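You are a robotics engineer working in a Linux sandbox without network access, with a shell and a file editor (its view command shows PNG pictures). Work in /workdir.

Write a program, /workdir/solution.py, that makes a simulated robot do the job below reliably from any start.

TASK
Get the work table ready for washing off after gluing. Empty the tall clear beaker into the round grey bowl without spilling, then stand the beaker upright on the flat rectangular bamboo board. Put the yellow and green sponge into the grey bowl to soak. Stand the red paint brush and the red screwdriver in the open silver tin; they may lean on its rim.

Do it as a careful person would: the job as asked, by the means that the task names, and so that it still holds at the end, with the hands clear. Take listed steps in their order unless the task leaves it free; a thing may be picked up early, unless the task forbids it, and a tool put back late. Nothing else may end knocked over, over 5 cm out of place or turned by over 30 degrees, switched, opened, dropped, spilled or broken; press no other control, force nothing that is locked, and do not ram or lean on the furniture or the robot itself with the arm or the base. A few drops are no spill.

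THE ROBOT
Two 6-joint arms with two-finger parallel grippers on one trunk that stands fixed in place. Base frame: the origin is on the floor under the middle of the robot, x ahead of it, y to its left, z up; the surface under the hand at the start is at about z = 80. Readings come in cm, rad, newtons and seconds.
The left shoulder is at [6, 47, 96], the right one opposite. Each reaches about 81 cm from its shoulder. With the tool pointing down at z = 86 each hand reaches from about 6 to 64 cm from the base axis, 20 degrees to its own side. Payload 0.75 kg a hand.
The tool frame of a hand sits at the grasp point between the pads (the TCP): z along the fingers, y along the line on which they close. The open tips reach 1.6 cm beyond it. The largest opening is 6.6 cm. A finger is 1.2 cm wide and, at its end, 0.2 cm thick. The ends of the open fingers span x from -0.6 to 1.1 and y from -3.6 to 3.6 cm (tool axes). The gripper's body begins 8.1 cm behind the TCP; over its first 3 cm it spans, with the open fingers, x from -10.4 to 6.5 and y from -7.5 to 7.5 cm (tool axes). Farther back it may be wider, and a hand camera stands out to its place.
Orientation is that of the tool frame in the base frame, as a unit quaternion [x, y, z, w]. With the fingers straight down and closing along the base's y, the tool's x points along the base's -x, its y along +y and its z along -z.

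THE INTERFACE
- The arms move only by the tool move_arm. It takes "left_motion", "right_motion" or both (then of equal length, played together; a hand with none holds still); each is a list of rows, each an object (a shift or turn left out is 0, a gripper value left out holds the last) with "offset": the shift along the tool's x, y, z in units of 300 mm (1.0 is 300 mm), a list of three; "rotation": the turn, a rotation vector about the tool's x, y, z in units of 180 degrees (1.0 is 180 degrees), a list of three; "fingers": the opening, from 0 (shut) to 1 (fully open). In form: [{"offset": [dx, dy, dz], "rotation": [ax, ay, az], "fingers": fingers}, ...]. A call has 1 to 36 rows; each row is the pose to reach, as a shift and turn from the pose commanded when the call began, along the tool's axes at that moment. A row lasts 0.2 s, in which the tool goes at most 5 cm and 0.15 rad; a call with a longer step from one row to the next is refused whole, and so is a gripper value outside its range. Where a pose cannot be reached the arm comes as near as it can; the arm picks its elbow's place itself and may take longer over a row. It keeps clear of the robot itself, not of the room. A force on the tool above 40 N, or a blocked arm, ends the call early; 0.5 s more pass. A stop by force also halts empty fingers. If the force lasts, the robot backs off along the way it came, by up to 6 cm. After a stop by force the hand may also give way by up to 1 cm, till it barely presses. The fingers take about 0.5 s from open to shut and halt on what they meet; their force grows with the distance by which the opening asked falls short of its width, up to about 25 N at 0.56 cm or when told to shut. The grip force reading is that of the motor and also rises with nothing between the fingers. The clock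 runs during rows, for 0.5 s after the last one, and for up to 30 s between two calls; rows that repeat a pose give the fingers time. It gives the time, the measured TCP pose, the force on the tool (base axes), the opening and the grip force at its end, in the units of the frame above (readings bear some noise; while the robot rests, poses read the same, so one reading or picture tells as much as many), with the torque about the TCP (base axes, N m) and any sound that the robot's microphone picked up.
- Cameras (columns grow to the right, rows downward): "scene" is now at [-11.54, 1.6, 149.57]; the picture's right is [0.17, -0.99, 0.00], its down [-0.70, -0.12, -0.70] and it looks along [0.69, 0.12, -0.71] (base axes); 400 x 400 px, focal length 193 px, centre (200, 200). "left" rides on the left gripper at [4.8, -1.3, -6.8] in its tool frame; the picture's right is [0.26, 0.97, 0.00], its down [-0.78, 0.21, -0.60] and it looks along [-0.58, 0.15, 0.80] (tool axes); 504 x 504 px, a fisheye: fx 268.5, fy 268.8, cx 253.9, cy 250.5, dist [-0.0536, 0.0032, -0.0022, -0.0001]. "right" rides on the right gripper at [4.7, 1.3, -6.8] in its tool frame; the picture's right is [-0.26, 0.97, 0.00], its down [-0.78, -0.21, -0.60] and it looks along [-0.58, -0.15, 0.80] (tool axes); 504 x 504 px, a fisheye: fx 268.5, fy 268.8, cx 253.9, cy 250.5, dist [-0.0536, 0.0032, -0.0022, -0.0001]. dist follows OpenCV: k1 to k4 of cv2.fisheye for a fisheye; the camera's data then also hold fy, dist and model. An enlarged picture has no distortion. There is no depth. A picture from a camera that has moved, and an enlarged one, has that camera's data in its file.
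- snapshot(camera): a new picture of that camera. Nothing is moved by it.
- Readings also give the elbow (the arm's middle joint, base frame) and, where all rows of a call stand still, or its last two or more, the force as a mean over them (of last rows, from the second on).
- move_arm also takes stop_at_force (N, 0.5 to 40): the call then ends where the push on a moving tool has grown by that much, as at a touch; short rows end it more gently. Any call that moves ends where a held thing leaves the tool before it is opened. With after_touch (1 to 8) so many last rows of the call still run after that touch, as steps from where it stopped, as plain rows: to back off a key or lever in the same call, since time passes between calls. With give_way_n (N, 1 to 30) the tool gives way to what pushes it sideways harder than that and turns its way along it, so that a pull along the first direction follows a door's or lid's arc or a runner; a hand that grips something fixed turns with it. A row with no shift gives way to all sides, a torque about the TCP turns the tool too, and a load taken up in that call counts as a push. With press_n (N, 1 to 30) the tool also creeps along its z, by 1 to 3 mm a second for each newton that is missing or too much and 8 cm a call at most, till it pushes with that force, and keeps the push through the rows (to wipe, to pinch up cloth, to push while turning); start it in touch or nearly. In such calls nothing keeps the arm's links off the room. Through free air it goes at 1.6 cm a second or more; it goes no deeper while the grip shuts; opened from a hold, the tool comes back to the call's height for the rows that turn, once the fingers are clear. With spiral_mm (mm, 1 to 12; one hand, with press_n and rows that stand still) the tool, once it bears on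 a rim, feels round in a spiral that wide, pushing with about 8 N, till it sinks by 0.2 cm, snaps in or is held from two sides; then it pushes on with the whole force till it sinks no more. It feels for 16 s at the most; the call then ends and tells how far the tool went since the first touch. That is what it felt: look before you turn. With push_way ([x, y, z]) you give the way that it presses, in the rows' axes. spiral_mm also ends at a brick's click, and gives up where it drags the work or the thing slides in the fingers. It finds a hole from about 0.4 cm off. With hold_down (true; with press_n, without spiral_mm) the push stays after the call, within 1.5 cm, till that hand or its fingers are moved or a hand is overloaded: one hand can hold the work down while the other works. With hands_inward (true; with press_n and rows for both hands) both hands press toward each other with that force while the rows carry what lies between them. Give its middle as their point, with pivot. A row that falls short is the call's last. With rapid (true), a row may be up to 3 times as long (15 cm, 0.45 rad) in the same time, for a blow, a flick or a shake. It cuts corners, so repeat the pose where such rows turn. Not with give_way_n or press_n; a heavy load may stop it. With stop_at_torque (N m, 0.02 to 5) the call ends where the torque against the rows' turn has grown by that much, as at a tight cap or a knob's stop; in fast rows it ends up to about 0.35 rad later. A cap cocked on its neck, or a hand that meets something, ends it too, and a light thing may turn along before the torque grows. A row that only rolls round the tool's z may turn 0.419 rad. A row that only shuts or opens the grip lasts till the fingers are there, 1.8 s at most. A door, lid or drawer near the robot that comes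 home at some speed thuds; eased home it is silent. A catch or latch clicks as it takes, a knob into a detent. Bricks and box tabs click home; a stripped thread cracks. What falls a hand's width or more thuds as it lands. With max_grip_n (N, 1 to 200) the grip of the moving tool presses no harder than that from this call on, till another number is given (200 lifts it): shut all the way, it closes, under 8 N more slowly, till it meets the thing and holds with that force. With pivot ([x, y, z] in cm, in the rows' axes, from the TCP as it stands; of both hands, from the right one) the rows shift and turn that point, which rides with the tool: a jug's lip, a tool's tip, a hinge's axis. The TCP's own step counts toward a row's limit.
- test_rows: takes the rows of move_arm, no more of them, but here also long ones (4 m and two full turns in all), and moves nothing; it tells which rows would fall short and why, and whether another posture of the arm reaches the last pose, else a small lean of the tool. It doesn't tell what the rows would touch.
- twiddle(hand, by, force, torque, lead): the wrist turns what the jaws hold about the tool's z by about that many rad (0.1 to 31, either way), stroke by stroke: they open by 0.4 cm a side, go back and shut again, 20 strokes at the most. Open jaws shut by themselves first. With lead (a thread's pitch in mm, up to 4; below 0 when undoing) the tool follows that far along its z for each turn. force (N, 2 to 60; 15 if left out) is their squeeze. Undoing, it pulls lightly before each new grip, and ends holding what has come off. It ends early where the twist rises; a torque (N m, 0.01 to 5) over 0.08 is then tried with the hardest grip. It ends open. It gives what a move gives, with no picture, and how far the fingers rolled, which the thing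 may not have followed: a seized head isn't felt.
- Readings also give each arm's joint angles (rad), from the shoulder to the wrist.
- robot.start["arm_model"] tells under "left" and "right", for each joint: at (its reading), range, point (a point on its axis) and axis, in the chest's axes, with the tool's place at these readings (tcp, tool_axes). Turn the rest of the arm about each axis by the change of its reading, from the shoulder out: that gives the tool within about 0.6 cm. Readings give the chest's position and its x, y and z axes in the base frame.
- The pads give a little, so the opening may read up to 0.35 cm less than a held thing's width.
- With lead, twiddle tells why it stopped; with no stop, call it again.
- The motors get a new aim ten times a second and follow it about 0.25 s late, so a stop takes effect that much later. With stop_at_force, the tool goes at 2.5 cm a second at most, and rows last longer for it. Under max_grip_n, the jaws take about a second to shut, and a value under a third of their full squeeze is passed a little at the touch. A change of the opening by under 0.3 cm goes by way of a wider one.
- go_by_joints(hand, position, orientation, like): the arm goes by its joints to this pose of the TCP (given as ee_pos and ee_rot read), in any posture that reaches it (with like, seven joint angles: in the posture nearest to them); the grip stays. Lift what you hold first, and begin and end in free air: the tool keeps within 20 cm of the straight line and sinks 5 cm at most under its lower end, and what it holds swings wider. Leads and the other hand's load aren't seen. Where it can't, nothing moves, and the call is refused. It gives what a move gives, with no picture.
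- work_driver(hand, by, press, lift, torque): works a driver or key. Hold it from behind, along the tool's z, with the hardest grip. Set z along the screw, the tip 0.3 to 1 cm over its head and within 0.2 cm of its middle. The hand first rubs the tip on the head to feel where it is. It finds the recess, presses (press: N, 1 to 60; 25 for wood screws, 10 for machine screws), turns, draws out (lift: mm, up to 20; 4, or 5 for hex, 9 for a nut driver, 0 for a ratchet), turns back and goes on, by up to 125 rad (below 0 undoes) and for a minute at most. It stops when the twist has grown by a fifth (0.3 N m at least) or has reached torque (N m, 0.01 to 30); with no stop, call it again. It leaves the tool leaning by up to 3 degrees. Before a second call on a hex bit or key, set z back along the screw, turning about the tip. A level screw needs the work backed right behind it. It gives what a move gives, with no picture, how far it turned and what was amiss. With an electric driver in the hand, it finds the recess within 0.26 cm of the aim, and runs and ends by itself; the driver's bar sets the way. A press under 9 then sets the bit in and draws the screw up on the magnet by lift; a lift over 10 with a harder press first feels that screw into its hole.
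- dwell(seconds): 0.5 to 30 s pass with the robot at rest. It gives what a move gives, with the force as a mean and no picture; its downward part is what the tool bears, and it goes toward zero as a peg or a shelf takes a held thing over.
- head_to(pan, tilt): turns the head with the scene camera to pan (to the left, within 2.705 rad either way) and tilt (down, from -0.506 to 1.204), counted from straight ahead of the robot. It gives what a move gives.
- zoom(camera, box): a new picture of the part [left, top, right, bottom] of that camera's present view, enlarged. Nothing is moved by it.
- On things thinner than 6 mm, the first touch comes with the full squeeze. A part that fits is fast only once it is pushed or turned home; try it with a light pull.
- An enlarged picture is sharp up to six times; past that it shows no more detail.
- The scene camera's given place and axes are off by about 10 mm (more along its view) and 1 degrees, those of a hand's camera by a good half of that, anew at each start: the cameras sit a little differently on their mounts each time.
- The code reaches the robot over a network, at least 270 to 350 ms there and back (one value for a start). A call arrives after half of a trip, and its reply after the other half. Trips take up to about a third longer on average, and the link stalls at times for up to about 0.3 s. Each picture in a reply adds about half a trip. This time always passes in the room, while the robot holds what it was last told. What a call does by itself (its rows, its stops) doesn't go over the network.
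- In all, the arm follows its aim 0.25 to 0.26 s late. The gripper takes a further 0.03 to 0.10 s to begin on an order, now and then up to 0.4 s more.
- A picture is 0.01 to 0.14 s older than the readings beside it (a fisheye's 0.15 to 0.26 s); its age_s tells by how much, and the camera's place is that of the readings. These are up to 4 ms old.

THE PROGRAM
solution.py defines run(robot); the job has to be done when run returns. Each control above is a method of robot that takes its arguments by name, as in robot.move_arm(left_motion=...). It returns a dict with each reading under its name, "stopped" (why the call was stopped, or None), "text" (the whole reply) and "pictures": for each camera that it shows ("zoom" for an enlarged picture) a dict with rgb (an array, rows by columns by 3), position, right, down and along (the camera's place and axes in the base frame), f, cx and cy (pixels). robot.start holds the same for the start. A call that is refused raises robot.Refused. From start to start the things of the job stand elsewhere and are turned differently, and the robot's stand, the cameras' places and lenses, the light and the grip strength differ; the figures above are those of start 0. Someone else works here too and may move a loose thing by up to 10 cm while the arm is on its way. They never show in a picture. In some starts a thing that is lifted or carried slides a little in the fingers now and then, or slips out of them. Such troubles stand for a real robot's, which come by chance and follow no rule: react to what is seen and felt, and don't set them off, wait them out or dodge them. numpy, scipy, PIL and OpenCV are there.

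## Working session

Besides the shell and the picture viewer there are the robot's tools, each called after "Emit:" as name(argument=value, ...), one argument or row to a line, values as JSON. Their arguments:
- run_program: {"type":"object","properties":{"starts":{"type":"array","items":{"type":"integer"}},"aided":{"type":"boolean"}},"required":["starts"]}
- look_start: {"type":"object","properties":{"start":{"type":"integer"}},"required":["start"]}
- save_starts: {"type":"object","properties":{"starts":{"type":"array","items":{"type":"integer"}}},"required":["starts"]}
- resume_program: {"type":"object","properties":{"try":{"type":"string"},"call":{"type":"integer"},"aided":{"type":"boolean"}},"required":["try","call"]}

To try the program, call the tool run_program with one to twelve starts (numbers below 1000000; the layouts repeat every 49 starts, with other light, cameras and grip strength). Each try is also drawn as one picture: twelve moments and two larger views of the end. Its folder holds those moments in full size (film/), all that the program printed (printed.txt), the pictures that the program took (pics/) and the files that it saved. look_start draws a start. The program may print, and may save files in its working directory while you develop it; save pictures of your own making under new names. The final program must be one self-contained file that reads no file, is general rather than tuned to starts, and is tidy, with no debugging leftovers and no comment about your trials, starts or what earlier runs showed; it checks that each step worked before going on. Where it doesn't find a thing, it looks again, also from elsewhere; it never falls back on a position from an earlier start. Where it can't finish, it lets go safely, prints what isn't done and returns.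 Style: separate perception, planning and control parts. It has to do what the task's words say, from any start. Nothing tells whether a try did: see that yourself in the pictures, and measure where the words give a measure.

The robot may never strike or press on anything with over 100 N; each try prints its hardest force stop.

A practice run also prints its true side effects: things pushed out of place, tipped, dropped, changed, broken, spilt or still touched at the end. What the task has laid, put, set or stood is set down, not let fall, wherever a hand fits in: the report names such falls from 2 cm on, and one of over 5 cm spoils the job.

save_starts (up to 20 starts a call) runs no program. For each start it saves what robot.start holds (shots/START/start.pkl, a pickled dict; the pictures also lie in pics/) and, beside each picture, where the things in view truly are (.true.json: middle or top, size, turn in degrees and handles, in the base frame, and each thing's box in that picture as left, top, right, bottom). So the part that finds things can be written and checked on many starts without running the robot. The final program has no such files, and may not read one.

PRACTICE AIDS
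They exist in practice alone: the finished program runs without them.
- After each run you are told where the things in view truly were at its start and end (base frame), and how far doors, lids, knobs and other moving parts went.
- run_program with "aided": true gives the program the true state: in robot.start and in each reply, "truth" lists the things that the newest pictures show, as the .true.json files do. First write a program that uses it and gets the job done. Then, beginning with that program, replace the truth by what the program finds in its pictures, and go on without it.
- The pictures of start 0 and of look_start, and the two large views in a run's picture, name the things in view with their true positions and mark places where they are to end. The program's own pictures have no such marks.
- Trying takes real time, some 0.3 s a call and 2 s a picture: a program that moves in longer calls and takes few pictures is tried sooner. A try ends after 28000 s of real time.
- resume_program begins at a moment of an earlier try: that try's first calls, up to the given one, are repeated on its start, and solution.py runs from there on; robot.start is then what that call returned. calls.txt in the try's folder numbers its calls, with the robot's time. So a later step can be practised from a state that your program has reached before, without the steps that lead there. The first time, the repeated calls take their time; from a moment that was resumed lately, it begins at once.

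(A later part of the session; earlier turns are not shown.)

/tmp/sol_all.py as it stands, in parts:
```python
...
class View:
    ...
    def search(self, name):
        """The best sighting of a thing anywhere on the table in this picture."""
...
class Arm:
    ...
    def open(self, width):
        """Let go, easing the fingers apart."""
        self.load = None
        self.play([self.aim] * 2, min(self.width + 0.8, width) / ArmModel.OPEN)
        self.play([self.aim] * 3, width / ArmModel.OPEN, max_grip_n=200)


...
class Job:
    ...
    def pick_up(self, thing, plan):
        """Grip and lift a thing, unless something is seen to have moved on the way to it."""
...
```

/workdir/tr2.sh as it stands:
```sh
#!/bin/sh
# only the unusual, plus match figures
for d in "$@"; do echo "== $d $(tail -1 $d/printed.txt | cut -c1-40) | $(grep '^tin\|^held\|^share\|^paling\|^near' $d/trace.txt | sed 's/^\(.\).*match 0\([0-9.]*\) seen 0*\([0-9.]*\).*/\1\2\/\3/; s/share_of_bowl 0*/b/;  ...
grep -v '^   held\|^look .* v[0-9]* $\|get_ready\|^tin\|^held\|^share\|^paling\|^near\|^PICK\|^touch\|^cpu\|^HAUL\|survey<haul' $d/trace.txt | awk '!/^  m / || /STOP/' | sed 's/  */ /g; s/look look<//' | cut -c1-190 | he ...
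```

```bash
cd /workdir; cp -r src /tmp/src_backup_6; ./tr2.sh runs/059_* 2>&1 | cut -c1-260 | head -80; cat dev/trace.py | head -90
```

```text
== runs/059_start3082 The job is done. | p.49 n.96/1.00 n.94/.60 b1.0 b1.0 h.69/.69 t.78/.63 h.86/.61 t.90/.60 t.85/.50 b1.0 p.48  cpu 26
weak screwdriver v33 0.00 0.90
unmoved<pick_up v33 [('screwdriver', [53.4, -41.4, 81.1], 39)]
== runs/059_start3084 The job is done. | p.52 n.97/1.00 n.97/1.00 n.92/.62 b1.0 b1.0 h.73/.78 t.78/.55 h.83/.70 t.79/.54 t.77/.27 b1.0 p.51  cpu 28
 m l 25.1 close_in<grip<pick_up [49.5 21.1 89.5] err [ 0.04 -0.03 -0.33] F [ 2. -1. 1.] w 0.47 2.5 sp 53.3 STOP stopped in row 10 (left hand): the held thing left the tool; 
TROUBLE the left arm stopped (left hand): the held thing left the tool; the commanded pose is now the measured one
TROUBLE the left arm stopped (left hand): the held thing left the tool; the commanded pose is now the measured one
TROUBLE the left arm stopped (left hand): the held thing left the tool; the commanded pose is now the measured one
survey<recover v08 [('beaker', [46.1, 19.6, 86.0], 0)]
== runs/059_start3200 The job is done. | p.54 n.97/1.00 n.91/.71 b1.0 b1.0 h.78/.65 t.83/.46 h.91/.55 t.76/.76 t.75/.34 b1.0 p.53  cpu 19
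== runs/059_start3201 The job is done. | p.54 n.99/1.00 n.87/.73 b1.0 b1.0 h.74/.82 t.87/.52 h.85/.70 t.80/.46 t.74/.41 b1.0 p.53  cpu 23
== runs/059_start3202 The job is done. | p.45 n.98/1.00 n.96/1.00 n.89/.72 b1.0 b1.0 h.69/.81 t.81/.52 h.86/.77 t.81/.47 t.77/.41 b1.0 p.43  cpu 23
found board 0.96 0.78
look search_by_hand<need<take v25 [('board', [38.2, 48.6, 81.0], 164)]
== runs/059_start3203 The job is done. | p.5 n.98/1.00 n.89/.74 b1.0 b1.0 h.76/.76 t.78/.54 h.82/.75 t.76/.58 t.74/.28 b1.0 p.5  cpu 17
== runs/059_start3204 The job is done. | p.47 n.97/1.00 n.86/.71 b1.0 b1.0 h.79/.81 h.78/.83 t.83/.56 h.88/.70 t.83/.47 t.73/.45 b1.0 p.47  cpu 20
TROUBLE the paint brush is no longer between the fingers
survey<recover v24 [('paint brush', [34.1, -22.2, 80.6], 98)]
== runs/059_start3205 The job is done. | p.53 n.98/1.00 n.92/.64 b1.0 b1.0 h.74/.88 t.84/.56 h.80/.63 t.88/.41 t.80/.43 b1.0 p.54  cpu 24
== runs/059_start3206 The job is done. | p.5 n.97/1.00 n.96/1.00 n.89/.71 b1.0 b1.0 h.82/.63 h.83/.67 t.83/.53 h.91/.67 t.62/.61 t.74/.36 b1.0 p.5  cpu 20
== runs/059_start3207 The job is done. | p.55 n.97/1.00 n.61/.62 b1.0 b1.0 h.73/.77 t.79/.56 h.88/.72 t.92/.26 t.80/.38 b1.0 p.55  cpu 18
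== runs/059_start3208 The job is done. | p.5 n.92/.98 n.93/.98 n.91/.98 n.87/.61 b1.0 b1.0 h.60/.82 t.85/.55 h.79/.69 t.83/.52 t.77/.47 b1.0 p.49  cpu 25
== runs/059_start3209 The job is done. | p.47 n.96/1.00 n.97/1.00 n.92/.66 b1.0 b1.0 h.66/.79 t.81/.59 h.88/.61 t.80/.61 t.70/.53 b1.0 p.47  cpu 18
 m l 23.5 close_in<grip<pick_up [38.4 15.9 89.5] err [-0.17 -0.05 -0.38] F [ 4. -4. 2.] w 0.43 3.4 sp 47.9 STOP stopped in row 10 (left hand): the held thing left the tool; 


# ---------------- development trace (not part of the final program) ----------------
import sys as _sys, time as _time
np.set_printoptions(precision=2, suppress=True, linewidth=200)
_L = open("trace.txt", "w")
def _say(*a): print(*a, file=_L, flush=True)
_N = [0]; _T = {}; _W = [None]
_TN={BEAKER:'tall plastic beaker',BOWL:'grey water bowl',BOARD:'bamboo panel',SPONGE:'sponge',BRUSH:'paint brush',TIN:'brush tin',DRIVER:'red screwdriver'}
def _true(n):
    t=_T.get(_TN[n]); return t and (t['centre'],t.get('yaw'),t.get('tilt'),t.get('foot_top_z'))
def _tiperr(th):
    t=_T.get(_TN[th.name])
    if not t or th.name not in (BRUSH, DRIVER): return ''
    d=rot_z(t['yaw']*DEG)@rot_y(min(t['tilt'],180-t['tilt'])*DEG)[:,0]
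    return 'err mid %s tip %s'%((th.middle-t['centre']).round(1),(th.place([th.half[0],0,0])-t['centre']-d*th.half[0]).round(1))
def _draw(view, things, tag):
    im = view.camera.rgb[..., ::-1].copy(); im[..., 0][view.unblocked == 0] |= 64
    for t in things:
        for c, p in t.model.parts:
            cv2.polylines(im, [cv2.convexHull(np.round(np.clip(view.camera.project(t.place(p)), -4000, 4000) * 16).astype(np.int32))], True, (255, 255, 0), 1, cv2.LINE_AA, 4)
    _N[0] += 1; cv2.imwrite("v%02d_%s.jpg" % (_N[0], tag), im); return "v%02d" % _N[0]
def _wrap(owner, name, after, before=None):
    get = owner.get if isinstance(owner, dict) else lambda n: getattr(owner, n)
    old = get(name)
    def new(*a, **k):
        if before: before(*a, **k)
        r = old(*a, **k)
        if after: after(r, *a, **k)
        return r
    owner.__setitem__(name, new) if isinstance(owner, dict) else setattr(owner, name, new)
def _stack():
    f, out = _sys._getframe(2), []
    while f and f.f_code.co_name != "attempt":
        if f.f_code.co_name not in ("new", "play", "<lambda>", "check"): out.append(f.f_code.co_name)
        f = f.f_back
    return "<".join(out[:3])
def _chk(s, r, *a):
    s.read(r); p, R = s.aimed
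    _T.update({t['name']: t for t in r.get('truth') or []})
    extra = [l for l in r['text'].split('\n') if not l.startswith(('left_', 'right_', 'chest', 'head', 'clock', 'left joints', 'right joints'))]
    _say("  m", s.side[0], r['clock'], _stack(), p.round(1), 'err', (s.tcp - p).round(2), 'F', np.round(r[s.side + '_wrist_force']), 'w', s.width, r[s.side + '_grasp_force'], 'sp %.1f' % s.model.span(s.tcp, s.axes), 'STOP ' + r['stopped'][:60] if r['stopped'] else '', [e for e in extra if not e.startswith('stop')] or '', _W[0] and _true(_W[0]) or '')
_wrap(Arm, "arrived", None, _chk)
def _upd(r, s, views, held=(), by_hand=0):
    if not views: return _say("no views")
    _say("look", _stack(), [_draw(v, list(s.things.values()) + list(held), "look") for v in views][0], [(n, s.things[n].middle.round(1).tolist(), round(s.things[n].yaw / DEG)) if n in s.things else (n, None) for n in r] or '')
    for t in held: _T and _say("   held", t.name, t.middle, _true(t.name))
_wrap(Scene, "update", _upd)
def _sight(tag):
    def f(r, view, *a): _say(tag, [_draw(v, [r.thing], tag) for v in (view if isinstance(view, list) else [view])], r.thing.name, 'match %.2f seen %.2f' % (r.match, r.seen), r.thing.middle.round(1), 'tilt %.0f' % (np.arccos(r.thing.axes[2, 2] if tag == 'near' else -r.thing.axes[2, 0]) / DEG), ('tip shift', r.thing.place([7,0,0]) - a[0].in_room(*a[1:]).place([7,0,0])) if tag == 'held' else '', _tiperr(r.thing))
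    return f
for _n, _t in (("sight_near", "near"), ("sight_held", "held"), ("sight_in_tin", "tin")): _wrap(globals(), _n, _sight(_t))
for _n in ("share_of_bowl", "paling_by"): _wrap(globals(), _n, lambda r, *a, n=_n: _say(n, round(float(r), 2)))
_wrap(globals(), "calibrate_head", lambda r, *a: np.save("fix.npy", r))
_wrap(globals(), "calibrate_hand", lambda r, *a: r is None and _say("no hand calibration"))
_wrap(Arm, "touch_down", lambda r, s, d: _say("touch", s.tcp[2], s.load and round(s.held.skin()[:, 2].min(), 2)))
_wrap(Job, "pick_up", None, lambda s, t, p: _W.__setitem__(0, t.name) or _say("PICK", t.name, p.arm.side, 'cost %.1f' % p.cost, 'lean', (np.arcsin(p.arm.pose(p.postures[-1])[1][2, :2]) / DEG).round()))
_wrap(Trouble, "__init__", lambda r, s, m: _say("TROUBLE", m))
class _Spy:
    def __init__(s, r): s._r = r
    def __getattr__(s, n):
        v = getattr(s._r, n)
        if n not in ("zoom", "snapshot"): return v
        def call(**k):
            r = v(**k); _T.update({t['name']: t for t in r.get('truth') or []}); return r
        return call
_run = run
def run(robot):
    import resource; resource.setrlimit(resource.RLIMIT_CPU, (400, 400))
    _run(_Spy(robot)); _say("cpu", round(_time.process_time()))
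_wrap(Job, "haul", None, lambda s, t, p: _W.__setitem__(0, t.name) or _say("HAUL", p.arm.side, 'cost %.1f' % p.cost, t.middle, p.goal[0] - p.arm.pose(p.postures[-2])[0]))
_f = Scene.follow
def _follow(s, old, views):
    t = max((v.compare(old) for v in views), key=lambda s: s.seen)
    if t.seen > 0.45 and t.match < old.model.least_match - 0.08: _say("weak", old.name, "v%02d" % (_N[0] + 1), "%.2f %.2f" % (t.match, t.seen))
    return _f(s, old, views)
Scene.follow = _follow
import pickle as _pk, gzip as _gz
_wrap(View, "__init__", lambda r, s, camera, cast: setattr(s, "cast", cast))
def _dump(tag, views, **k):
    k = {n: (v.name, v.middle, v.axes) if isinstance(v, Thing) else v for n, v in k.items()}
    _pk.dump(dict(k, truth=dict(_T), views=[(v.camera.__dict__, v.cast, v.unblocked, v.counted) for v in views]), _gz.open("d%02d_%s.pkz" % (_N[0], tag), "wb", 1))
_wrap(globals(), "sight_held", lambda r, views, load, tcp, axes: _dump("held", views, load=load, tcp=tcp, axes=axes))
_wrap(globals(), "sight_in_tin", lambda r, views, name, tin: _dump("tin", views, name=name, tin=tin))
def _found(r, s, name, views, ls):
    if r is not None and (len(views) == 1 or name in s.missed): _say("found", name, "%.2f %.2f" % max((t.match, t.seen) for t in [best_of(v.compare(r) for v in views)]))
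_wrap(Scene, "find", _found)
```

```bash
cd /workdir; head -120 runs/059_start3084/printed.txt | cut -c1-220; ls runs/059_start3084
```

```text
Trouble: the left arm stopped (left hand): the held thing left the tool; the commanded pose is now the measured one.
Trouble: the left arm stopped (left hand): the held thing left the tool; the commanded pose is now the measured one.
Trouble: the left arm stopped (left hand): the held thing left the tool; the commanded pose is now the measured one.
The job is done.
calls.txt
d39_held.pkz
d44_tin.pkz
d50_held.pkz
d55_tin.pkz
d58_tin.pkz
film
film.png
fix.npy
pics
printed.txt
solution.py
trace.txt
v01_look.jpg
v02_look.jpg
v03_look.jpg
v04_look.jpg
v05_look.jpg
v06_look.jpg
v07_look.jpg
v08_look.jpg
v09_look.jpg
v10_look.jpg
v11_look.jpg
v12_look.jpg
v13_look.jpg
v14_look.jpg
v15_look.jpg
v16_look.jpg
v17_look.jpg
v18_look.jpg
v19_look.jpg
v20_look.jpg
v21_look.jpg
v22_look.jpg
v23_look.jpg
v24_look.jpg
v25_look.jpg
v26_look.jpg
v27_near.jpg
v28_near.jpg
v29_look.jpg
v30_near.jpg
v31_look.jpg
v32_look.jpg
v33_look.jpg
v34_look.jpg
v35_look.jpg
v36_look.jpg
v37_look.jpg
v38_held.jpg
v39_held.jpg
v40_look.jpg
v41_look.jpg
v42_look.jpg
v43_tin.jpg
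v44_tin.jpg
v45_look.jpg
v46_look.jpg
v47_look.jpg
v48_look.jpg
v49_held.jpg
v50_held.jpg
v51_look.jpg
v52_look.jpg
v53_look.jpg
v54_tin.jpg
v55_tin.jpg
v56_look.jpg
v57_tin.jpg
v58_tin.jpg
v59_look.jpg
v60_look.jpg
```

```bash
cd /workdir; head -75 runs/059_start3084/trace.txt | cut -c1-200; for r in runs/059_*; do grep -h close_in $r/trace.txt | cut -c1-170; done; grep -A6 close_in runs/059_start3209/trace.txt | cut -c1-200
```

```text
look look<survey<get_ready v01 [('screwdriver', [44.4, -39.5, 81.1], -100), ('board', [58.0, 39.5, 81.0], 84), ('bowl', [60.1, 20.0, 83.0], 0), ('paint brush', [50.8, -21.5, 80.6], -4), ('sponge', [54
PICK beaker left cost 0.6 lean [-0.  4.]
  m l 15.4 move<travel<pick_up [ 47.6  22.2 100.5] err [ 0.16 -0.08  0.13] F [-20.  11.  -7.] w 4.0 0.0 sp 55.1   
look look<unmoved<pick_up v05 
  m l 17.7 move<pick_up<take [49.5 21.1 95.3] err [ 0.25 -0.14  0.33] F [-6.  2.  3.] w 4.0 0.0 sp 55.2   
look look<unmoved<pick_up v06 
  m l 21.2 move<shift<pick_up [49.5 21.1 89.5] err [ 0.12 -0.03 -0.05] F [ 4. -3.  6.] w 4.0 0.0 sp 53.4   
look look<stayed<pick_up v07 
  m l 25.1 close_in<grip<pick_up [49.5 21.1 89.5] err [ 0.04 -0.03 -0.33] F [ 2. -1.  1.] w 0.47 2.5 sp 53.3 STOP stopped in row 10 (left hand): the held thing left the tool;  
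TROUBLE the left arm stopped (left hand): the held thing left the tool; the commanded pose is now the measured one
TROUBLE the left arm stopped (left hand): the held thing left the tool; the commanded pose is now the measured one
TROUBLE the left arm stopped (left hand): the held thing left the tool; the commanded pose is now the measured one
  m l 33.6 open<recover [49.5 21.1 89.2] err [-0.02 -0.01  0.14] F [ 2.  0. -1.] w 1.27 0.0 sp 53.3   
  m l 35.2 open<recover [49.5 21.1 89.2] err [-0.03 -0.15  0.15] F [ 6. -4. -0.] w 2.47 0.1 sp 53.4   
  m l 37.9 move<shift<recover [47.8 22.2 99.8] err [ 0.01 -0.09  0.51] F [ 5. -2. -5.] w 2.47 0.1 sp 55.0   
  m l 43.4 move<travel<step_aside [ 24.  36. 114.] err [ 0.03 -0.05  0.  ] F [10. -6. 10.] w 6.58 0.0 sp 43.5   
look look<survey<recover v08 [('beaker', [46.1, 19.6, 86.0], 0)]
PICK beaker left cost 0.6 lean [-0.  4.]
  m l 52.2 move<travel<pick_up [ 48.1  22.6 100.5] err [ 0.05 -0.16  0.14] F [-20.  12.  -7.] w 3.98 0.2 sp 55.1   
look look<unmoved<pick_up v12 
  m l 54.7 move<pick_up<take [49.7 21.7 95.3] err [-0.    0.03 -0.03] F [ 2. -1.  5.] w 3.98 0.0 sp 54.6   
look look<unmoved<pick_up v13 
  m l 58.2 move<shift<pick_up [49.7 21.7 89.5] err [ 0.04  0.05 -0.04] F [ 5. -2.  6.] w 3.98 0.0 sp 52.9   
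look look<stayed<pick_up v14 
  m l 61.8 close_in<grip<pick_up [49.7 21.7 89.5] err [-0.    0.15 -0.52] F [-0.  0.  2.] w 0.44 1.0 sp 52.8   
  m l 63.9 grip<pick_up<take [49.7 21.7 89.5] err [-0.    0.18 -0.52] F [-1.  1.  3.] w 0.31 33.2 sp 52.7   
  m l 65.1 grip<pick_up<take [49.7 21.7 89.5] err [-0.    0.18 -0.52] F [0. 0. 4.] w 0.31 32.8 sp 52.8   
  m l 68.1 move<shift<pick_up [49.7 21.7 95.3] err [0.1  0.11 0.08] F [ -2.   2. -10.] w 0.29 33.5 sp 54.7   
  m l 69.8 move<pick_up<take [ 48.1  22.6 100.5] err [0.1  0.13 0.17] F [ -1.   2. -11.] w 0.29 33.1 sp 55.1   
  m l 75.9 move<travel<bring [ 62.7  18.7 102.5] err [0.14 0.11 0.34] F [-5.  1.  2.] w 0.29 33.1 sp 55.1   
look look<unmoved<bring v15 
  m l 80.0 move<empty_beaker [67.2 16.5 99.5] err [-0.02  0.3  -0.23] F [ 26. -12.  -3.] w 0.29 33.3 sp 52.7   
look look<unmoved<empty_beaker v16 
  m l 88.7 move<empty_beaker [64.1 18.1 98.9] err [0.03 0.42 0.58] F [ 6. -2.  3.] w 0.26 33.4 sp 45.0   
  m l 95.9 move<empty_beaker [ 60.7  19.7 101.1] err [ 0.07  0.18 -0.17] F [ 5. -2.  4.] w 0.23 33.0 sp 42.3   
  m l 98.8 empty_beaker [ 60.7  19.7 101.1] err [ 0.05  0.19 -0.31] F [ 0. -0.  5.] w 0.23 33.0 sp 42.3   
  m l 105.6 move<empty_beaker [ 62.7  18.7 102.5] err [0.2  0.28 1.06] F [17. -9. -1.] w 0.23 32.9 sp 55.0   
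  m l 113.3 move<travel<bring [ 53.6  36.4 102.4] err [0.19 0.1  0.13] F [-17.   4.  -5.] w 0.23 33.0 sp 55.3   
look look<unmoved<bring v17 
  m l 117.1 move<shift<let_go [56.1 35.6 96.4] err [-0.16  0.25 -0.39] F [-22.   7.  -4.] w 0.23 32.7 sp 55.1   
  m l 118.9 move<shift<let_go [56.6 35.4 93.9] err [-0.05  0.16 -0.08] F [ 6. -0.  6.] w 0.23 32.8 sp 54.6   
  m l 120.4 move<shift<let_go [56.6 35.4 92.6] err [-0.09  0.16 -0.14] F [ 6. -2.  6.] w 0.23 32.8 sp 54.1   
look look<stayed<let_go v18 
  m l 122.3 move<shift<touch_down [56.6 35.4 92.4] err [-0.02  0.13 -0.1 ] F [ 5. -2.  6.] w 0.23 33.0 sp 54.1   
  m l 123.5 move<shift<touch_down [56.6 35.4 92. ] err [ 0.    0.12 -0.14] F [ 6. -1.  7.] w 0.23 33.0 sp 54.0   
  m l 124.8 move<shift<touch_down [56.6 35.4 91.7] err [ 0.03  0.1  -0.02] F [ 6. -2.  6.] w 0.23 32.5 sp 54.0   
  m l 126.0 move<shift<touch_down [56.6 35.4 91.4] err [-0.05  0.1  -0.16] F [ 6. -0.  6.] w 0.23 32.7 sp 53.8   
  m l 127.3 move<shift<touch_down [56.6 35.4 91.1] err [-0.02  0.08 -0.15] F [ 7. -0.  6.] w 0.23 33.4 sp 53.7   
  m l 128.5 move<shift<touch_down [56.6 35.4 90.8] err [ 0.04  0.07 -0.09] F [ 5. -2.  6.] w 0.23 33.2 sp 53.7   
  m l 129.8 move<shift<touch_down [56.6 35.4 90.6] err [0.05 0.02 0.09] F [16. -4. 14.] w 0.23 32.8 sp 53.6   
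  m l 131.0 move<shift<touch_down [56.6 35.4 90.2] err [ 0.11 -0.02  0.37] F [ 6. -2. 13.] w 0.23 33.1 sp 53.6   
  m l 132.2 ease_off<touch_down<let_go [56.6 35.4 90.5] err [ 0.11 -0.03  0.11] F [-7.  0.  6.] w 0.23 32.9 sp 53.6   
touch 90.63 81.11
  m l 133.7 open<let_go<stand_beaker [56.6 35.4 90.5] err [ 0.06  0.   -0.18] F [ 4. -1.  5.] w 1.04 0.2 sp 53.6   
  m l 135.3 open<let_go<stand_beaker [56.6 35.4 90.5] err [-0.01  0.02 -0.3 ] F [ 7. -1.  5.] w 4.03 0.0 sp 53.6   
  m l 139.0 move<stand_beaker<put_away [ 53.6  36.4 102.4] err [0.09 0.17 0.5 ] F [10. -4. -2.] w 4.03 0.0 sp 55.2   
look look<in_place<confirm v19 
paling_by 0.52
HAUL left cost 7.0 [54.55  0.93 81.6 ] [-8.7   8.26  0.  ]
  m l 150.2 move<travel<haul [55.7 -0.2 92.6] err [-0.09 -0.01  0.13] F [ 3. -3.  5.] w 2.03 0.1 sp 54.1   
look look<unmoved<haul v20 
  m l 159.2 move<haul<take [49.2  6.  83.6] err [ 0.08 -0.11  0.56] F [ 15. -13.  -7.] w 2.03 0.1 sp 44.2   
  m l 161.0 move<haul<take [47.   8.1 83.6] err [ 0.1  -0.24  0.5 ] F [ 13. -11.  -6.] w 2.03 0.0 sp 41.4   
  m l 163.3 move<shift<haul [47.   8.1 92.6] err [-0.14 -0.1   0.37] F [ -1.   2. -10.] w 2.03 0.2 sp 42.3   
  m l 168.3 move<travel<step_aside [ 24.  36. 114.] err [ 0.01 -0.04  0.01] F [ 1. -2. -8.] w 6.55 0.0 sp 43.4   
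look look<survey<haul v21 [('sponge', [46.9, 8.9, 81.6], 87)]
PICK sponge left cost 2.3 lean [-12.   0.]
  m l 178.1 move<travel<pick_up [46.1  9.5 93.5] err [-0.18 -0.12  0.03] F [-18.  16.  -2.] w 6.55 0.0 sp 54.8   
look look<unmoved<pick_up v25 
  m l 181.5 move<pick_up<take [46.9  8.8 86.7] err [-0.2  -0.17  0.05] F [ 6. -4.  6.] w 6.55 0.1 sp 54.3   
look look<unmoved<pick_up v26 
  m l 184.9 move<shift<straddle [45.8  8.9 86.6] err [-0.02 -0.14  0.2 ] F [ 17. -16.  -2.] w 6.55 0.1 sp 48.9   
near ['v27'] sponge match 0.97 seen 1.00 [46.9 10.1 81.4] tilt 0  
  m l 187.2 move<shift<straddle [45.8 10.  86.6] err [-0.14 -0.21  0.24] F [ 15. -17.  -3.] w 6.55 0.1 sp 48.2   
near ['v28'] sponge match 0.97 seen 1.00 [47.  10.  81.3] tilt 1  
  m l 23.7 close_in<grip<pick_up [39.7  9.5 89.5] err [-0.32 -0.08 -0.54] F [-0.  1.  2.] w 0.33 32.2 sp 52.1   
  m l 25.1 close_in<grip<pick_up [49.5 21.1 89.5] err [ 0.04 -0.03 -0.33] F [ 2. -1.  1.] w 0.47 2.5 sp 53.3 STOP stopped in row 10 (left hand): the held thing left the t
  m l 61.8 close_in<grip<pick_up [49.7 21.7 89.5] err [-0.    0.15 -0.52] F [-0.  0.  2.] w 0.44 1.0 sp 52.8   
  m l 23.8 close_in<grip<pick_up [48.6 20.9 89.5] err [-0.29 -0.26 -0.31] F [ 4. -2.  5.] w 0.41 0.5 sp 52.8   
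  m l 24.5 close_in<grip<pick_up [44.4 22.1 89.5] err [-0.17 -0.06 -0.52] F [-4.  2.  2.] w 1.17 4.4 sp 48.8   
  m l 55.3 close_in<grip<pick_up [44.5 26.4 89.5] err [-0.    0.27 -0.39] F [ 4. -3.  6.] w 0.46 2.6 sp 46.7   
  m l 23.7 close_in<grip<pick_up [39.6 15.4 89.5] err [-0.26  0.06 -0.41] F [-2.  2.  2.] w 0.45 0.0 sp 48.9   
  m l 23.4 close_in<grip<pick_up [41.6 17.3 89.5] err [-0.16 -0.01 -0.37] F [-1.  2.  3.] w 0.4 0.5 sp 49.3   
  m l 24.0 close_in<grip<pick_up [47.1 17.5 89.5] err [-0.17 -0.03 -0.33] F [ 1. -1.  4.] w 0.41 1.0 sp 53.2   
  m l 24.3 close_in<grip<pick_up [41.4 23.3 89.5] err [-0.32 -0.18 -0.5 ] F [ 2. -0.  5.] w 0.42 1.5 sp 45.7   
  m l 24.5 close_in<grip<pick_up [42.1 25.  89.5] err [-0.11  0.21 -0.38] F [ 2. -1.  5.] w 0.45 1.1 sp 45.3   
  m l 22.6 close_in<grip<pick_up [42.  13.  89.5] err [-0.15  0.01 -0.43] F [-2.  2.  5.] w 0.46 1.9 sp 52.3   
  m l 23.5 close_in<grip<pick_up [38.4 15.9 89.5] err [-0.17 -0.05 -0.38] F [ 4. -4.  2.] w 0.43 3.4 sp 47.9 STOP stopped in row 10 (left hand): the held thing left the t
  m l 23.5 close_in<grip<pick_up [38.4 15.9 89.5] err [-0.17 -0.05 -0.38] F [ 4. -4.  2.] w 0.43 3.4 sp 47.9 STOP stopped in row 10 (left hand): the held thing left the tool;  
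  m l 31.2 grip<pick_up<take [38.2 15.9 89. ] err [ 0.   -0.06  0.13] F [-2.  2. -2.] w 0.43 4.2 sp 48.0   
  m l 32.5 grip<pick_up<take [38.2 15.9 89. ] err [ 0.   -0.07  0.14] F [-1.  1. -2.] w 0.43 3.7 sp 48.0   
  m l 35.6 move<shift<pick_up [38.2 15.9 94.8] err [ 0.07 -0.09  0.09] F [  0.  -0. -11.] w 0.43 3.3 sp 49.8   
  m l 37.5 move<pick_up<take [ 38.4  15.9 100.5] err [ 0.18 -0.1  -0.07] F [  0.  -0. -11.] w 0.43 3.0 sp 52.3   
  m l 43.1 move<travel<bring [ 63.8  21.  102.5] err [ 0.05  0.12 -0.02] F [-21.  10.  -6.] w 0.43 4.0 sp 55.1   
look look<unmoved<bring v08 
```

```bash
cd /workdir; sed -n 10,30p runs/059_start3209/calls.txt | cut -c1-300; sed -n 9,45p runs/059_start3209/trace.txt | cut -c1-150; sed -n 12,26p runs/059_start3084/calls.txt | cut -c1-300
```

```text
10 8.6 s zoom
11 13.5 s move_arm
12 13.8 s zoom
13 15.8 s move_arm
14 16.2 s zoom
15 19.4 s move_arm
16 19.7 s zoom
17 23.5 s move_arm
18 24.6 s go_by_joints
19 31.2 s move_arm
20 32.5 s move_arm
21 35.6 s move_arm
22 37.5 s move_arm
23 43.1 s move_arm
24 43.5 s zoom
25 46.7 s move_arm
26 47.0 s zoom
27 55.5 s move_arm
28 62.7 s move_arm
29 65.6 s move_arm
30 71.8 s move_arm
  m l 23.5 close_in<grip<pick_up [38.4 15.9 89.5] err [-0.17 -0.05 -0.38] F [ 4. -4.  2.] w 0.43 3.4 sp 47.9 STOP stopped in row 10 (left hand): the h
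  m l 31.2 grip<pick_up<take [38.2 15.9 89. ] err [ 0.   -0.06  0.13] F [-2.  2. -2.] w 0.43 4.2 sp 48.0   
  m l 32.5 grip<pick_up<take [38.2 15.9 89. ] err [ 0.   -0.07  0.14] F [-1.  1. -2.] w 0.43 3.7 sp 48.0   
  m l 35.6 move<shift<pick_up [38.2 15.9 94.8] err [ 0.07 -0.09  0.09] F [  0.  -0. -11.] w 0.43 3.3 sp 49.8   
  m l 37.5 move<pick_up<take [ 38.4  15.9 100.5] err [ 0.18 -0.1  -0.07] F [  0.  -0. -11.] w 0.43 3.0 sp 52.3   
  m l 43.1 move<travel<bring [ 63.8  21.  102.5] err [ 0.05  0.12 -0.02] F [-21.  10.  -6.] w 0.43 4.0 sp 55.1   
look look<unmoved<bring v08 
  m l 46.7 move<empty_beaker [62.3 21.7 99.5] err [-0.02  0.25 -0.39] F [ 20. -10.  -4.] w 0.35 33.1 sp 46.3   
look look<unmoved<empty_beaker v09 
  m l 55.5 move<empty_beaker [59.1 23.1 98.9] err [ 0.06  0.25 -0.36] F [ 3. -3.  6.] w 0.32 33.2 sp 38.4   
  m l 62.7 move<empty_beaker [ 55.6  24.7 101.1] err [ 0.15  0.25 -0.41] F [ 2. -0.  6.] w 0.29 32.8 sp 35.7   
  m l 65.6 empty_beaker [ 55.6  24.7 101.1] err [ 0.1   0.28 -0.48] F [1. 0. 6.] w 0.29 32.7 sp 35.6   
  m l 71.8 move<empty_beaker [ 63.8  21.  102.5] err [0.05 0.15 0.11] F [-22.  10.  -7.] w 0.26 32.2 sp 55.0   
  m l 77.2 move<travel<bring [ 39.2  34.8 102.4] err [-0.24  0.04 -0.23] F [15. -7.  2.] w 0.26 33.2 sp 44.6   
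look look<unmoved<bring v10 
  m l 81.1 move<shift<let_go [39.4 34.9 96.4] err [-0.05 -0.01 -0.12] F [ 1. -2.  6.] w 0.26 32.7 sp 42.0   
  m l 83.0 move<shift<let_go [39.4 34.9 93.9] err [ 0.04 -0.04 -0.18] F [ 1. -1.  6.] w 0.26 33.3 sp 41.0   
  m l 84.5 move<shift<let_go [39.2 34.9 92.7] err [ 0.07 -0.05 -0.13] F [ 2. -1.  6.] w 0.26 33.3 sp 40.2   
look look<stayed<let_go v11 
  m l 86.4 move<shift<touch_down [39.2 34.9 92.4] err [ 0.02 -0.02 -0.24] F [ 3. -0.  7.] w 0.26 33.3 sp 40.0   
  m l 87.7 move<shift<touch_down [39.2 34.9 92.1] err [-0.03  0.04 -0.21] F [ 2. -1.  6.] w 0.26 32.6 sp 39.9   
  m l 89.0 move<shift<touch_down [39.2 34.9 91.8] err [ 0.01  0.   -0.21] F [ 3. -0.  6.] w 0.26 32.8 sp 39.8   
  m l 90.2 move<shift<touch_down [39.2 34.9 91.5] err [-0.02  0.02 -0.24] F [ 2. -1.  6.] w 0.26 32.8 sp 39.7   
  m l 91.5 move<shift<touch_down [39.2 34.9 91.2] err [ 0.01  0.02 -0.1 ] F [ 4. -1. 10.] w 0.26 33.3 sp 39.6   
  m l 92.8 move<shift<touch_down [39.2 34.9 90.9] err [ 0.15 -0.04  0.14] F [10. -3. 19.] w 0.29 32.9 sp 39.6   
  m l 94.0 ease_off<touch_down<let_go [39.3 34.9 91. ] err [0.03 0.02 0.06] F [-4.  2.  2.] w 0.29 32.6 sp 39.5   
touch 91.02 81.46
  m l 95.5 open<let_go<stand_beaker [39.3 34.9 91. ] err [0.05 0.01 0.08] F [-4.  1. -0.] w 1.07 0.0 sp 39.6   
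  m l 97.2 open<let_go<stand_beaker [39.3 34.9 91. ] err [ 0.06 -0.01  0.1 ] F [-4.  0. -1.] w 3.97 0.0 sp 39.5   
  m l 100.6 move<stand_beaker<put_away [ 39.2  34.8 102.4] err [ 0.08 -0.13  0.12] F [ 1. -1. -9.] w 3.97 0.1 sp 45.1   
look look<in_place<confirm v12 
paling_by 0.47
PICK sponge left cost 2.2 lean [-18.   0.]
  m l 106.2 move<travel<pick_up [48.9  9.3 93.6] err [-0.11 -0.17  0.09] F [-16.  16.  -2.] w 6.58 0.1 sp 55.0   
look look<unmoved<pick_up v13 
  m l 109.7 move<pick_up<take [49.8  8.4 86.8] err [-0.29 -0.19 -0.04] F [ 3. -3.  5.] w 6.58 0.0 sp 54.5   
look look<unmoved<pick_up v14 
12 15.7 s zoom
13 17.7 s move_arm
14 18.0 s zoom
15 21.2 s move_arm
16 21.5 s zoom
17 25.1 s move_arm
18 26.4 s go_by_joints
19 27.7 s dwell
20 28.9 s go_by_joints
21 30.0 s go_by_joints
22 31.3 s dwell
23 32.4 s go_by_joints
24 33.6 s move_arm
25 35.2 s move_arm
26 37.9 s move_arm
```

```bash
cd /workdir; for r in runs/059_*; do echo $r; grep -h -A3 close_in $r/trace.txt | cut -c1-130; done
```

```text
runs/059_start3082
  m l 23.7 close_in<grip<pick_up [39.7  9.5 89.5] err [-0.32 -0.08 -0.54] F [-0.  1.  2.] w 0.33 32.2 sp 52.1   
  m l 30.3 grip<pick_up<take [39.7  9.5 89.5] err [-0.29 -0.07 -0.55] F [-3.  4.  2.] w 0.41 3.6 sp 52.1   
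  m l 31.6 grip<pick_up<take [39.7  9.5 89.5] err [-0.29 -0.07 -0.55] F [-3.  3.  2.] w 0.41 3.5 sp 52.1   
  m l 34.6 move<shift<pick_up [39.7  9.5 95.3] err [-0.17 -0.23 -0.05] F [  1.  -1. -10.] w 0.41 4.0 sp 54.0   
runs/059_start3084
  m l 25.1 close_in<grip<pick_up [49.5 21.1 89.5] err [ 0.04 -0.03 -0.33] F [ 2. -1.  1.] w 0.47 2.5 sp 53.3 STOP stopped in row 1
TROUBLE the left arm stopped (left hand): the held thing left the tool; the commanded pose is now the measured one
TROUBLE the left arm stopped (left hand): the held thing left the tool; the commanded pose is now the measured one
TROUBLE the left arm stopped (left hand): the held thing left the tool; the commanded pose is now the measured one
--
  m l 61.8 close_in<grip<pick_up [49.7 21.7 89.5] err [-0.    0.15 -0.52] F [-0.  0.  2.] w 0.44 1.0 sp 52.8   
  m l 63.9 grip<pick_up<take [49.7 21.7 89.5] err [-0.    0.18 -0.52] F [-1.  1.  3.] w 0.31 33.2 sp 52.7   
  m l 65.1 grip<pick_up<take [49.7 21.7 89.5] err [-0.    0.18 -0.52] F [0. 0. 4.] w 0.31 32.8 sp 52.8   
  m l 68.1 move<shift<pick_up [49.7 21.7 95.3] err [0.1  0.11 0.08] F [ -2.   2. -10.] w 0.29 33.5 sp 54.7   
runs/059_start3200
  m l 23.8 close_in<grip<pick_up [48.6 20.9 89.5] err [-0.29 -0.26 -0.31] F [ 4. -2.  5.] w 0.41 0.5 sp 52.8   
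  m l 25.9 grip<pick_up<take [48.6 20.9 89.5] err [-0.27 -0.28 -0.35] F [ 3. -2.  6.] w 0.26 23.8 sp 52.7   
  m l 27.1 grip<pick_up<take [48.6 20.9 89.5] err [-0.27 -0.28 -0.35] F [ 3. -2.  5.] w 0.26 24.1 sp 52.7   
  m l 30.1 move<shift<pick_up [48.6 20.9 95.3] err [-0.05 -0.4   0.13] F [  0.  -1. -11.] w 0.26 24.6 sp 54.8   
runs/059_start3201
  m l 24.5 close_in<grip<pick_up [44.4 22.1 89.5] err [-0.17 -0.06 -0.52] F [-4.  2.  2.] w 1.17 4.4 sp 48.8   
  m l 26.3 grip<pick_up<take [44.4 22.1 89.5] err [-0.17 -0.06 -0.53] F [ 1. -0.  4.] w 0.39 31.1 sp 48.8   
  m l 27.6 grip<pick_up<take [44.4 22.1 89.5] err [-0.17 -0.06 -0.53] F [ 1. -1.  4.] w 0.39 30.5 sp 48.8   
  m l 30.7 move<shift<pick_up [44.4 22.1 95.3] err [-0.02 -0.21  0.18] F [ -2.   1. -11.] w 0.39 31.1 sp 50.8   
runs/059_start3202
  m l 55.3 close_in<grip<pick_up [44.5 26.4 89.5] err [-0.    0.27 -0.39] F [ 4. -3.  6.] w 0.46 2.6 sp 46.7   
  m l 57.3 grip<pick_up<take [44.5 26.4 89.5] err [-0.    0.26 -0.4 ] F [-1.  2.  6.] w 0.38 32.8 sp 46.7   
  m l 58.5 grip<pick_up<take [44.5 26.4 89.5] err [ 0.01  0.26 -0.4 ] F [-1.  2.  5.] w 0.38 32.7 sp 46.7   
  m l 61.5 move<shift<pick_up [44.5 26.4 95.3] err [0.2  0.12 0.12] F [ -2.   0. -10.] w 0.38 33.2 sp 48.9   
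runs/059_start3203
  m l 23.7 close_in<grip<pick_up [39.6 15.4 89.5] err [-0.26  0.06 -0.41] F [-2.  2.  2.] w 0.45 0.0 sp 48.9   
  m l 25.8 grip<pick_up<take [39.6 15.4 89.5] err [-0.27  0.05 -0.44] F [-3.  3.  1.] w 0.25 22.9 sp 49.0   
  m l 27.1 grip<pick_up<take [39.6 15.4 89.5] err [-0.27  0.05 -0.44] F [-3.  2.  2.] w 0.25 23.3 sp 49.0   
  m l 30.2 move<shift<pick_up [39.6 15.4 95.3] err [-0.11 -0.15  0.22] F [-0. -0. -9.] w 0.25 23.0 sp 51.1   
runs/059_start3204
  m l 23.4 close_in<grip<pick_up [41.6 17.3 89.5] err [-0.16 -0.01 -0.37] F [-1.  2.  3.] w 0.4 0.5 sp 49.3   
  m l 25.5 grip<pick_up<take [41.6 17.3 89.5] err [-0.16 -0.02 -0.39] F [-1.  1.  4.] w 0.25 24.3 sp 49.3   
  m l 26.8 grip<pick_up<take [41.6 17.3 89.5] err [-0.16 -0.02 -0.39] F [-1.  1.  4.] w 0.25 23.8 sp 49.3   
  m l 29.8 move<shift<pick_up [41.6 17.3 95.3] err [ 0.01 -0.13  0.04] F [  1.  -1. -10.] w 0.25 24.0 sp 51.3   
runs/059_start3205
  m l 24.0 close_in<grip<pick_up [47.1 17.5 89.5] err [-0.17 -0.03 -0.33] F [ 1. -1.  4.] w 0.41 1.0 sp 53.2   
  m l 26.0 grip<pick_up<take [47.1 17.5 89.5] err [-0.18 -0.06 -0.35] F [ 2. -1.  6.] w 0.27 24.6 sp 53.2   
  m l 27.4 grip<pick_up<take [47.1 17.5 89.5] err [-0.18 -0.06 -0.35] F [ 0. -1.  5.] w 0.27 24.9 sp 53.2   
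  m l 30.6 move<shift<pick_up [47.1 17.5 95.3] err [-0.03 -0.13  0.17] F [  2.  -1. -10.] w 0.27 24.2 sp 55.0   
runs/059_start3206
  m l 24.3 close_in<grip<pick_up [41.4 23.3 89.5] err [-0.32 -0.18 -0.5 ] F [ 2. -0.  5.] w 0.42 1.5 sp 45.7   
  m l 26.4 grip<pick_up<take [41.4 23.3 89.5] err [-0.31 -0.18 -0.51] F [ 2. -1.  6.] w 0.36 19.9 sp 45.6   
  m l 27.7 grip<pick_up<take [41.4 23.3 89.5] err [-0.31 -0.18 -0.51] F [ 2. -1.  5.] w 0.36 19.9 sp 45.6   
  m l 30.8 move<shift<pick_up [41.4 23.3 95.3] err [-0.13 -0.31  0.05] F [  1.  -0. -11.] w 0.36 19.7 sp 47.9   
runs/059_start3207
  m l 24.5 close_in<grip<pick_up [42.1 25.  89.5] err [-0.11  0.21 -0.38] F [ 2. -1.  5.] w 0.45 1.1 sp 45.3   
  m l 26.5 grip<pick_up<take [42.1 25.  89.5] err [-0.11  0.22 -0.4 ] F [-3.  2.  4.] w 0.29 33.0 sp 45.4   
  m l 27.8 grip<pick_up<take [42.1 25.  89.5] err [-0.11  0.21 -0.4 ] F [-1.  2.  3.] w 0.29 32.9 sp 45.4   
  m l 30.9 move<shift<pick_up [42.1 25.  95.3] err [0.18 0.   0.15] F [  0.  -0. -10.] w 0.29 33.2 sp 47.7   
runs/059_start3208
  m l 22.6 close_in<grip<pick_up [42.  13.  89.5] err [-0.15  0.01 -0.43] F [-2.  2.  5.] w 0.46 1.9 sp 52.3   
  m l 24.7 grip<pick_up<take [42.  13.  89.5] err [-0.15 -0.02 -0.44] F [-3.  4.  2.] w 0.25 33.0 sp 52.4   
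  m l 25.9 grip<pick_up<take [42.  13.  89.5] err [-0.15 -0.02 -0.44] F [-3.  4.  3.] w 0.25 32.5 sp 52.4   
  m l 29.0 move<shift<pick_up [42.  13.  95.3] err [-0.03 -0.14  0.25] F [ 2. -1. -8.] w 0.25 32.8 sp 54.3   
runs/059_start3209
  m l 23.5 close_in<grip<pick_up [38.4 15.9 89.5] err [-0.17 -0.05 -0.38] F [ 4. -4.  2.] w 0.43 3.4 sp 47.9 STOP stopped in row 1
  m l 31.2 grip<pick_up<take [38.2 15.9 89. ] err [ 0.   -0.06  0.13] F [-2.  2. -2.] w 0.43 4.2 sp 48.0   
  m l 32.5 grip<pick_up<take [38.2 15.9 89. ] err [ 0.   -0.07  0.14] F [-1.  1. -2.] w 0.43 3.7 sp 48.0   
  m l 35.6 move<shift<pick_up [38.2 15.9 94.8] err [ 0.07 -0.09  0.09] F [  0.  -0. -11.] w 0.43 3.3 sp 49.8   
```

```bash
cd /workdir; sed -n 2,22p runs/058_start3084/trace.txt | cut -c1-150; echo; python3 - <<'E'
import glob,re
# grip forces after a hard grip in earlier runs
low=0;n=0
for f in sorted(glob.glob('runs/05[0-8]_*/trace.txt')+glob.glob('runs/049_*/trace.txt')):
    name=None;last=None
    for l in open(f):
        if l.startswith('PICK'): name=l[5:11]
        m=re.search(r' grip<pick_up.* w ([\d.]+) ([\d.]+) ',l)
        if m: last=(name,float(m[1]),float(m[2]))
        elif last:
            if last[0]!='sponge':
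                n+=1
                if last[2]<15: print(f,last)
            last=None
print(n)
E
cat runs/058_start3084/printed.txt; ls runs/058_start3084/film
```

```text
PICK beaker left cost 0.6 lean [-0. -0.]
  m l 13.6 move<travel<pick_up [ 45.8  17.7 100.5] err [-0.11 -0.07  0.07] F [-18.  14.  -7.] w 4.0 0.0 sp 55.1   
look look<unmoved<pick_up v05 
  m l 15.9 move<pick_up<take [47.6 16.4 95.3] err [-0.05 -0.23  0.17] F [-13.   9.  -1.] w 4.0 0.0 sp 55.2   
look look<unmoved<pick_up v06 
  m l 19.4 move<shift<pick_up [47.6 16.4 89.5] err [-0.02 -0.25  0.01] F [ 4. -3.  6.] w 4.0 0.0 sp 53.5   
look look<stayed<pick_up v07 
  m l 22.1 grip<pick_up<take [47.6 16.4 89.5] err [-0.07 -0.21 -0.1 ] F [-4.  3.  6.] w 0.26 33.2 sp 53.4   
  m l 23.3 grip<pick_up<take [47.6 16.4 89.5] err [-0.07 -0.21 -0.1 ] F [-4.  2.  6.] w 0.26 32.6 sp 53.5   
  m l 26.4 move<shift<pick_up [47.5 16.5 95.3] err [-0.12 -0.19  0.12] F [ -1.   1. -12.] w 0.23 33.4 sp 55.1   
  m l 28.0 move<pick_up<take [ 45.8  17.7 100.5] err [-0.13 -0.19  0.26] F [ 4. -3. -8.] w 0.23 33.1 sp 55.1   
  m l 32.9 move<travel<bring [ 62.8  18.7 102.2] err [-0.11  0.16 -0.25] F [ 4. -2.  6.] w 0.23 33.3 sp 54.9   
look look<unmoved<bring v08 
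  m l 37.2 move<empty_beaker [67.3 16.4 99.3] err [-0.02  0.22 -0.43] F [ 20. -11.   0.] w 0.23 32.9 sp 52.9   
look look<unmoved<empty_beaker v09 
  m l 45.9 move<empty_beaker [64.3 17.9 98.8] err [0.09 0.38 0.56] F [ 6. -3.  4.] w 0.18 32.5 sp 45.3   
  m l 53.1 move<empty_beaker [ 61.   19.6 101. ] err [ 0.2   0.35 -0.25] F [ 2. -0.  4.] w 0.18 33.1 sp 42.6   
  m l 56.0 empty_beaker [ 61.   19.6 101. ] err [ 0.18  0.35 -0.4 ] F [ 3. -0.  5.] w 0.18 33.0 sp 42.6   
  m l 62.9 move<empty_beaker [ 62.8  18.7 102.2] err [0.26 0.27 0.99] F [13. -6. -4.] w 0.18 33.2 sp 55.1   
  m l 71.1 move<travel<bring [ 59.   33.2 103.4] err [ 0.11 -0.06  0.45] F [ 5. -2. -5.] w 0.18 33.1 sp 55.2   
  m l 79.1 move<travel<bring [ 53.4  43.7 103.7] err [ 0.24 -0.05  0.36] F [-6. -0.  0.] w 0.18 32.9 sp 55.2   

213
The job is done.
00_0s.png
01_14s.png
02_46s.png
03_71s.png
04_92s.png
05_120s.png
06_156s.png
07_186s.png
08_220s.png
09_258s.png
10_324s.png
11_371s.png
```

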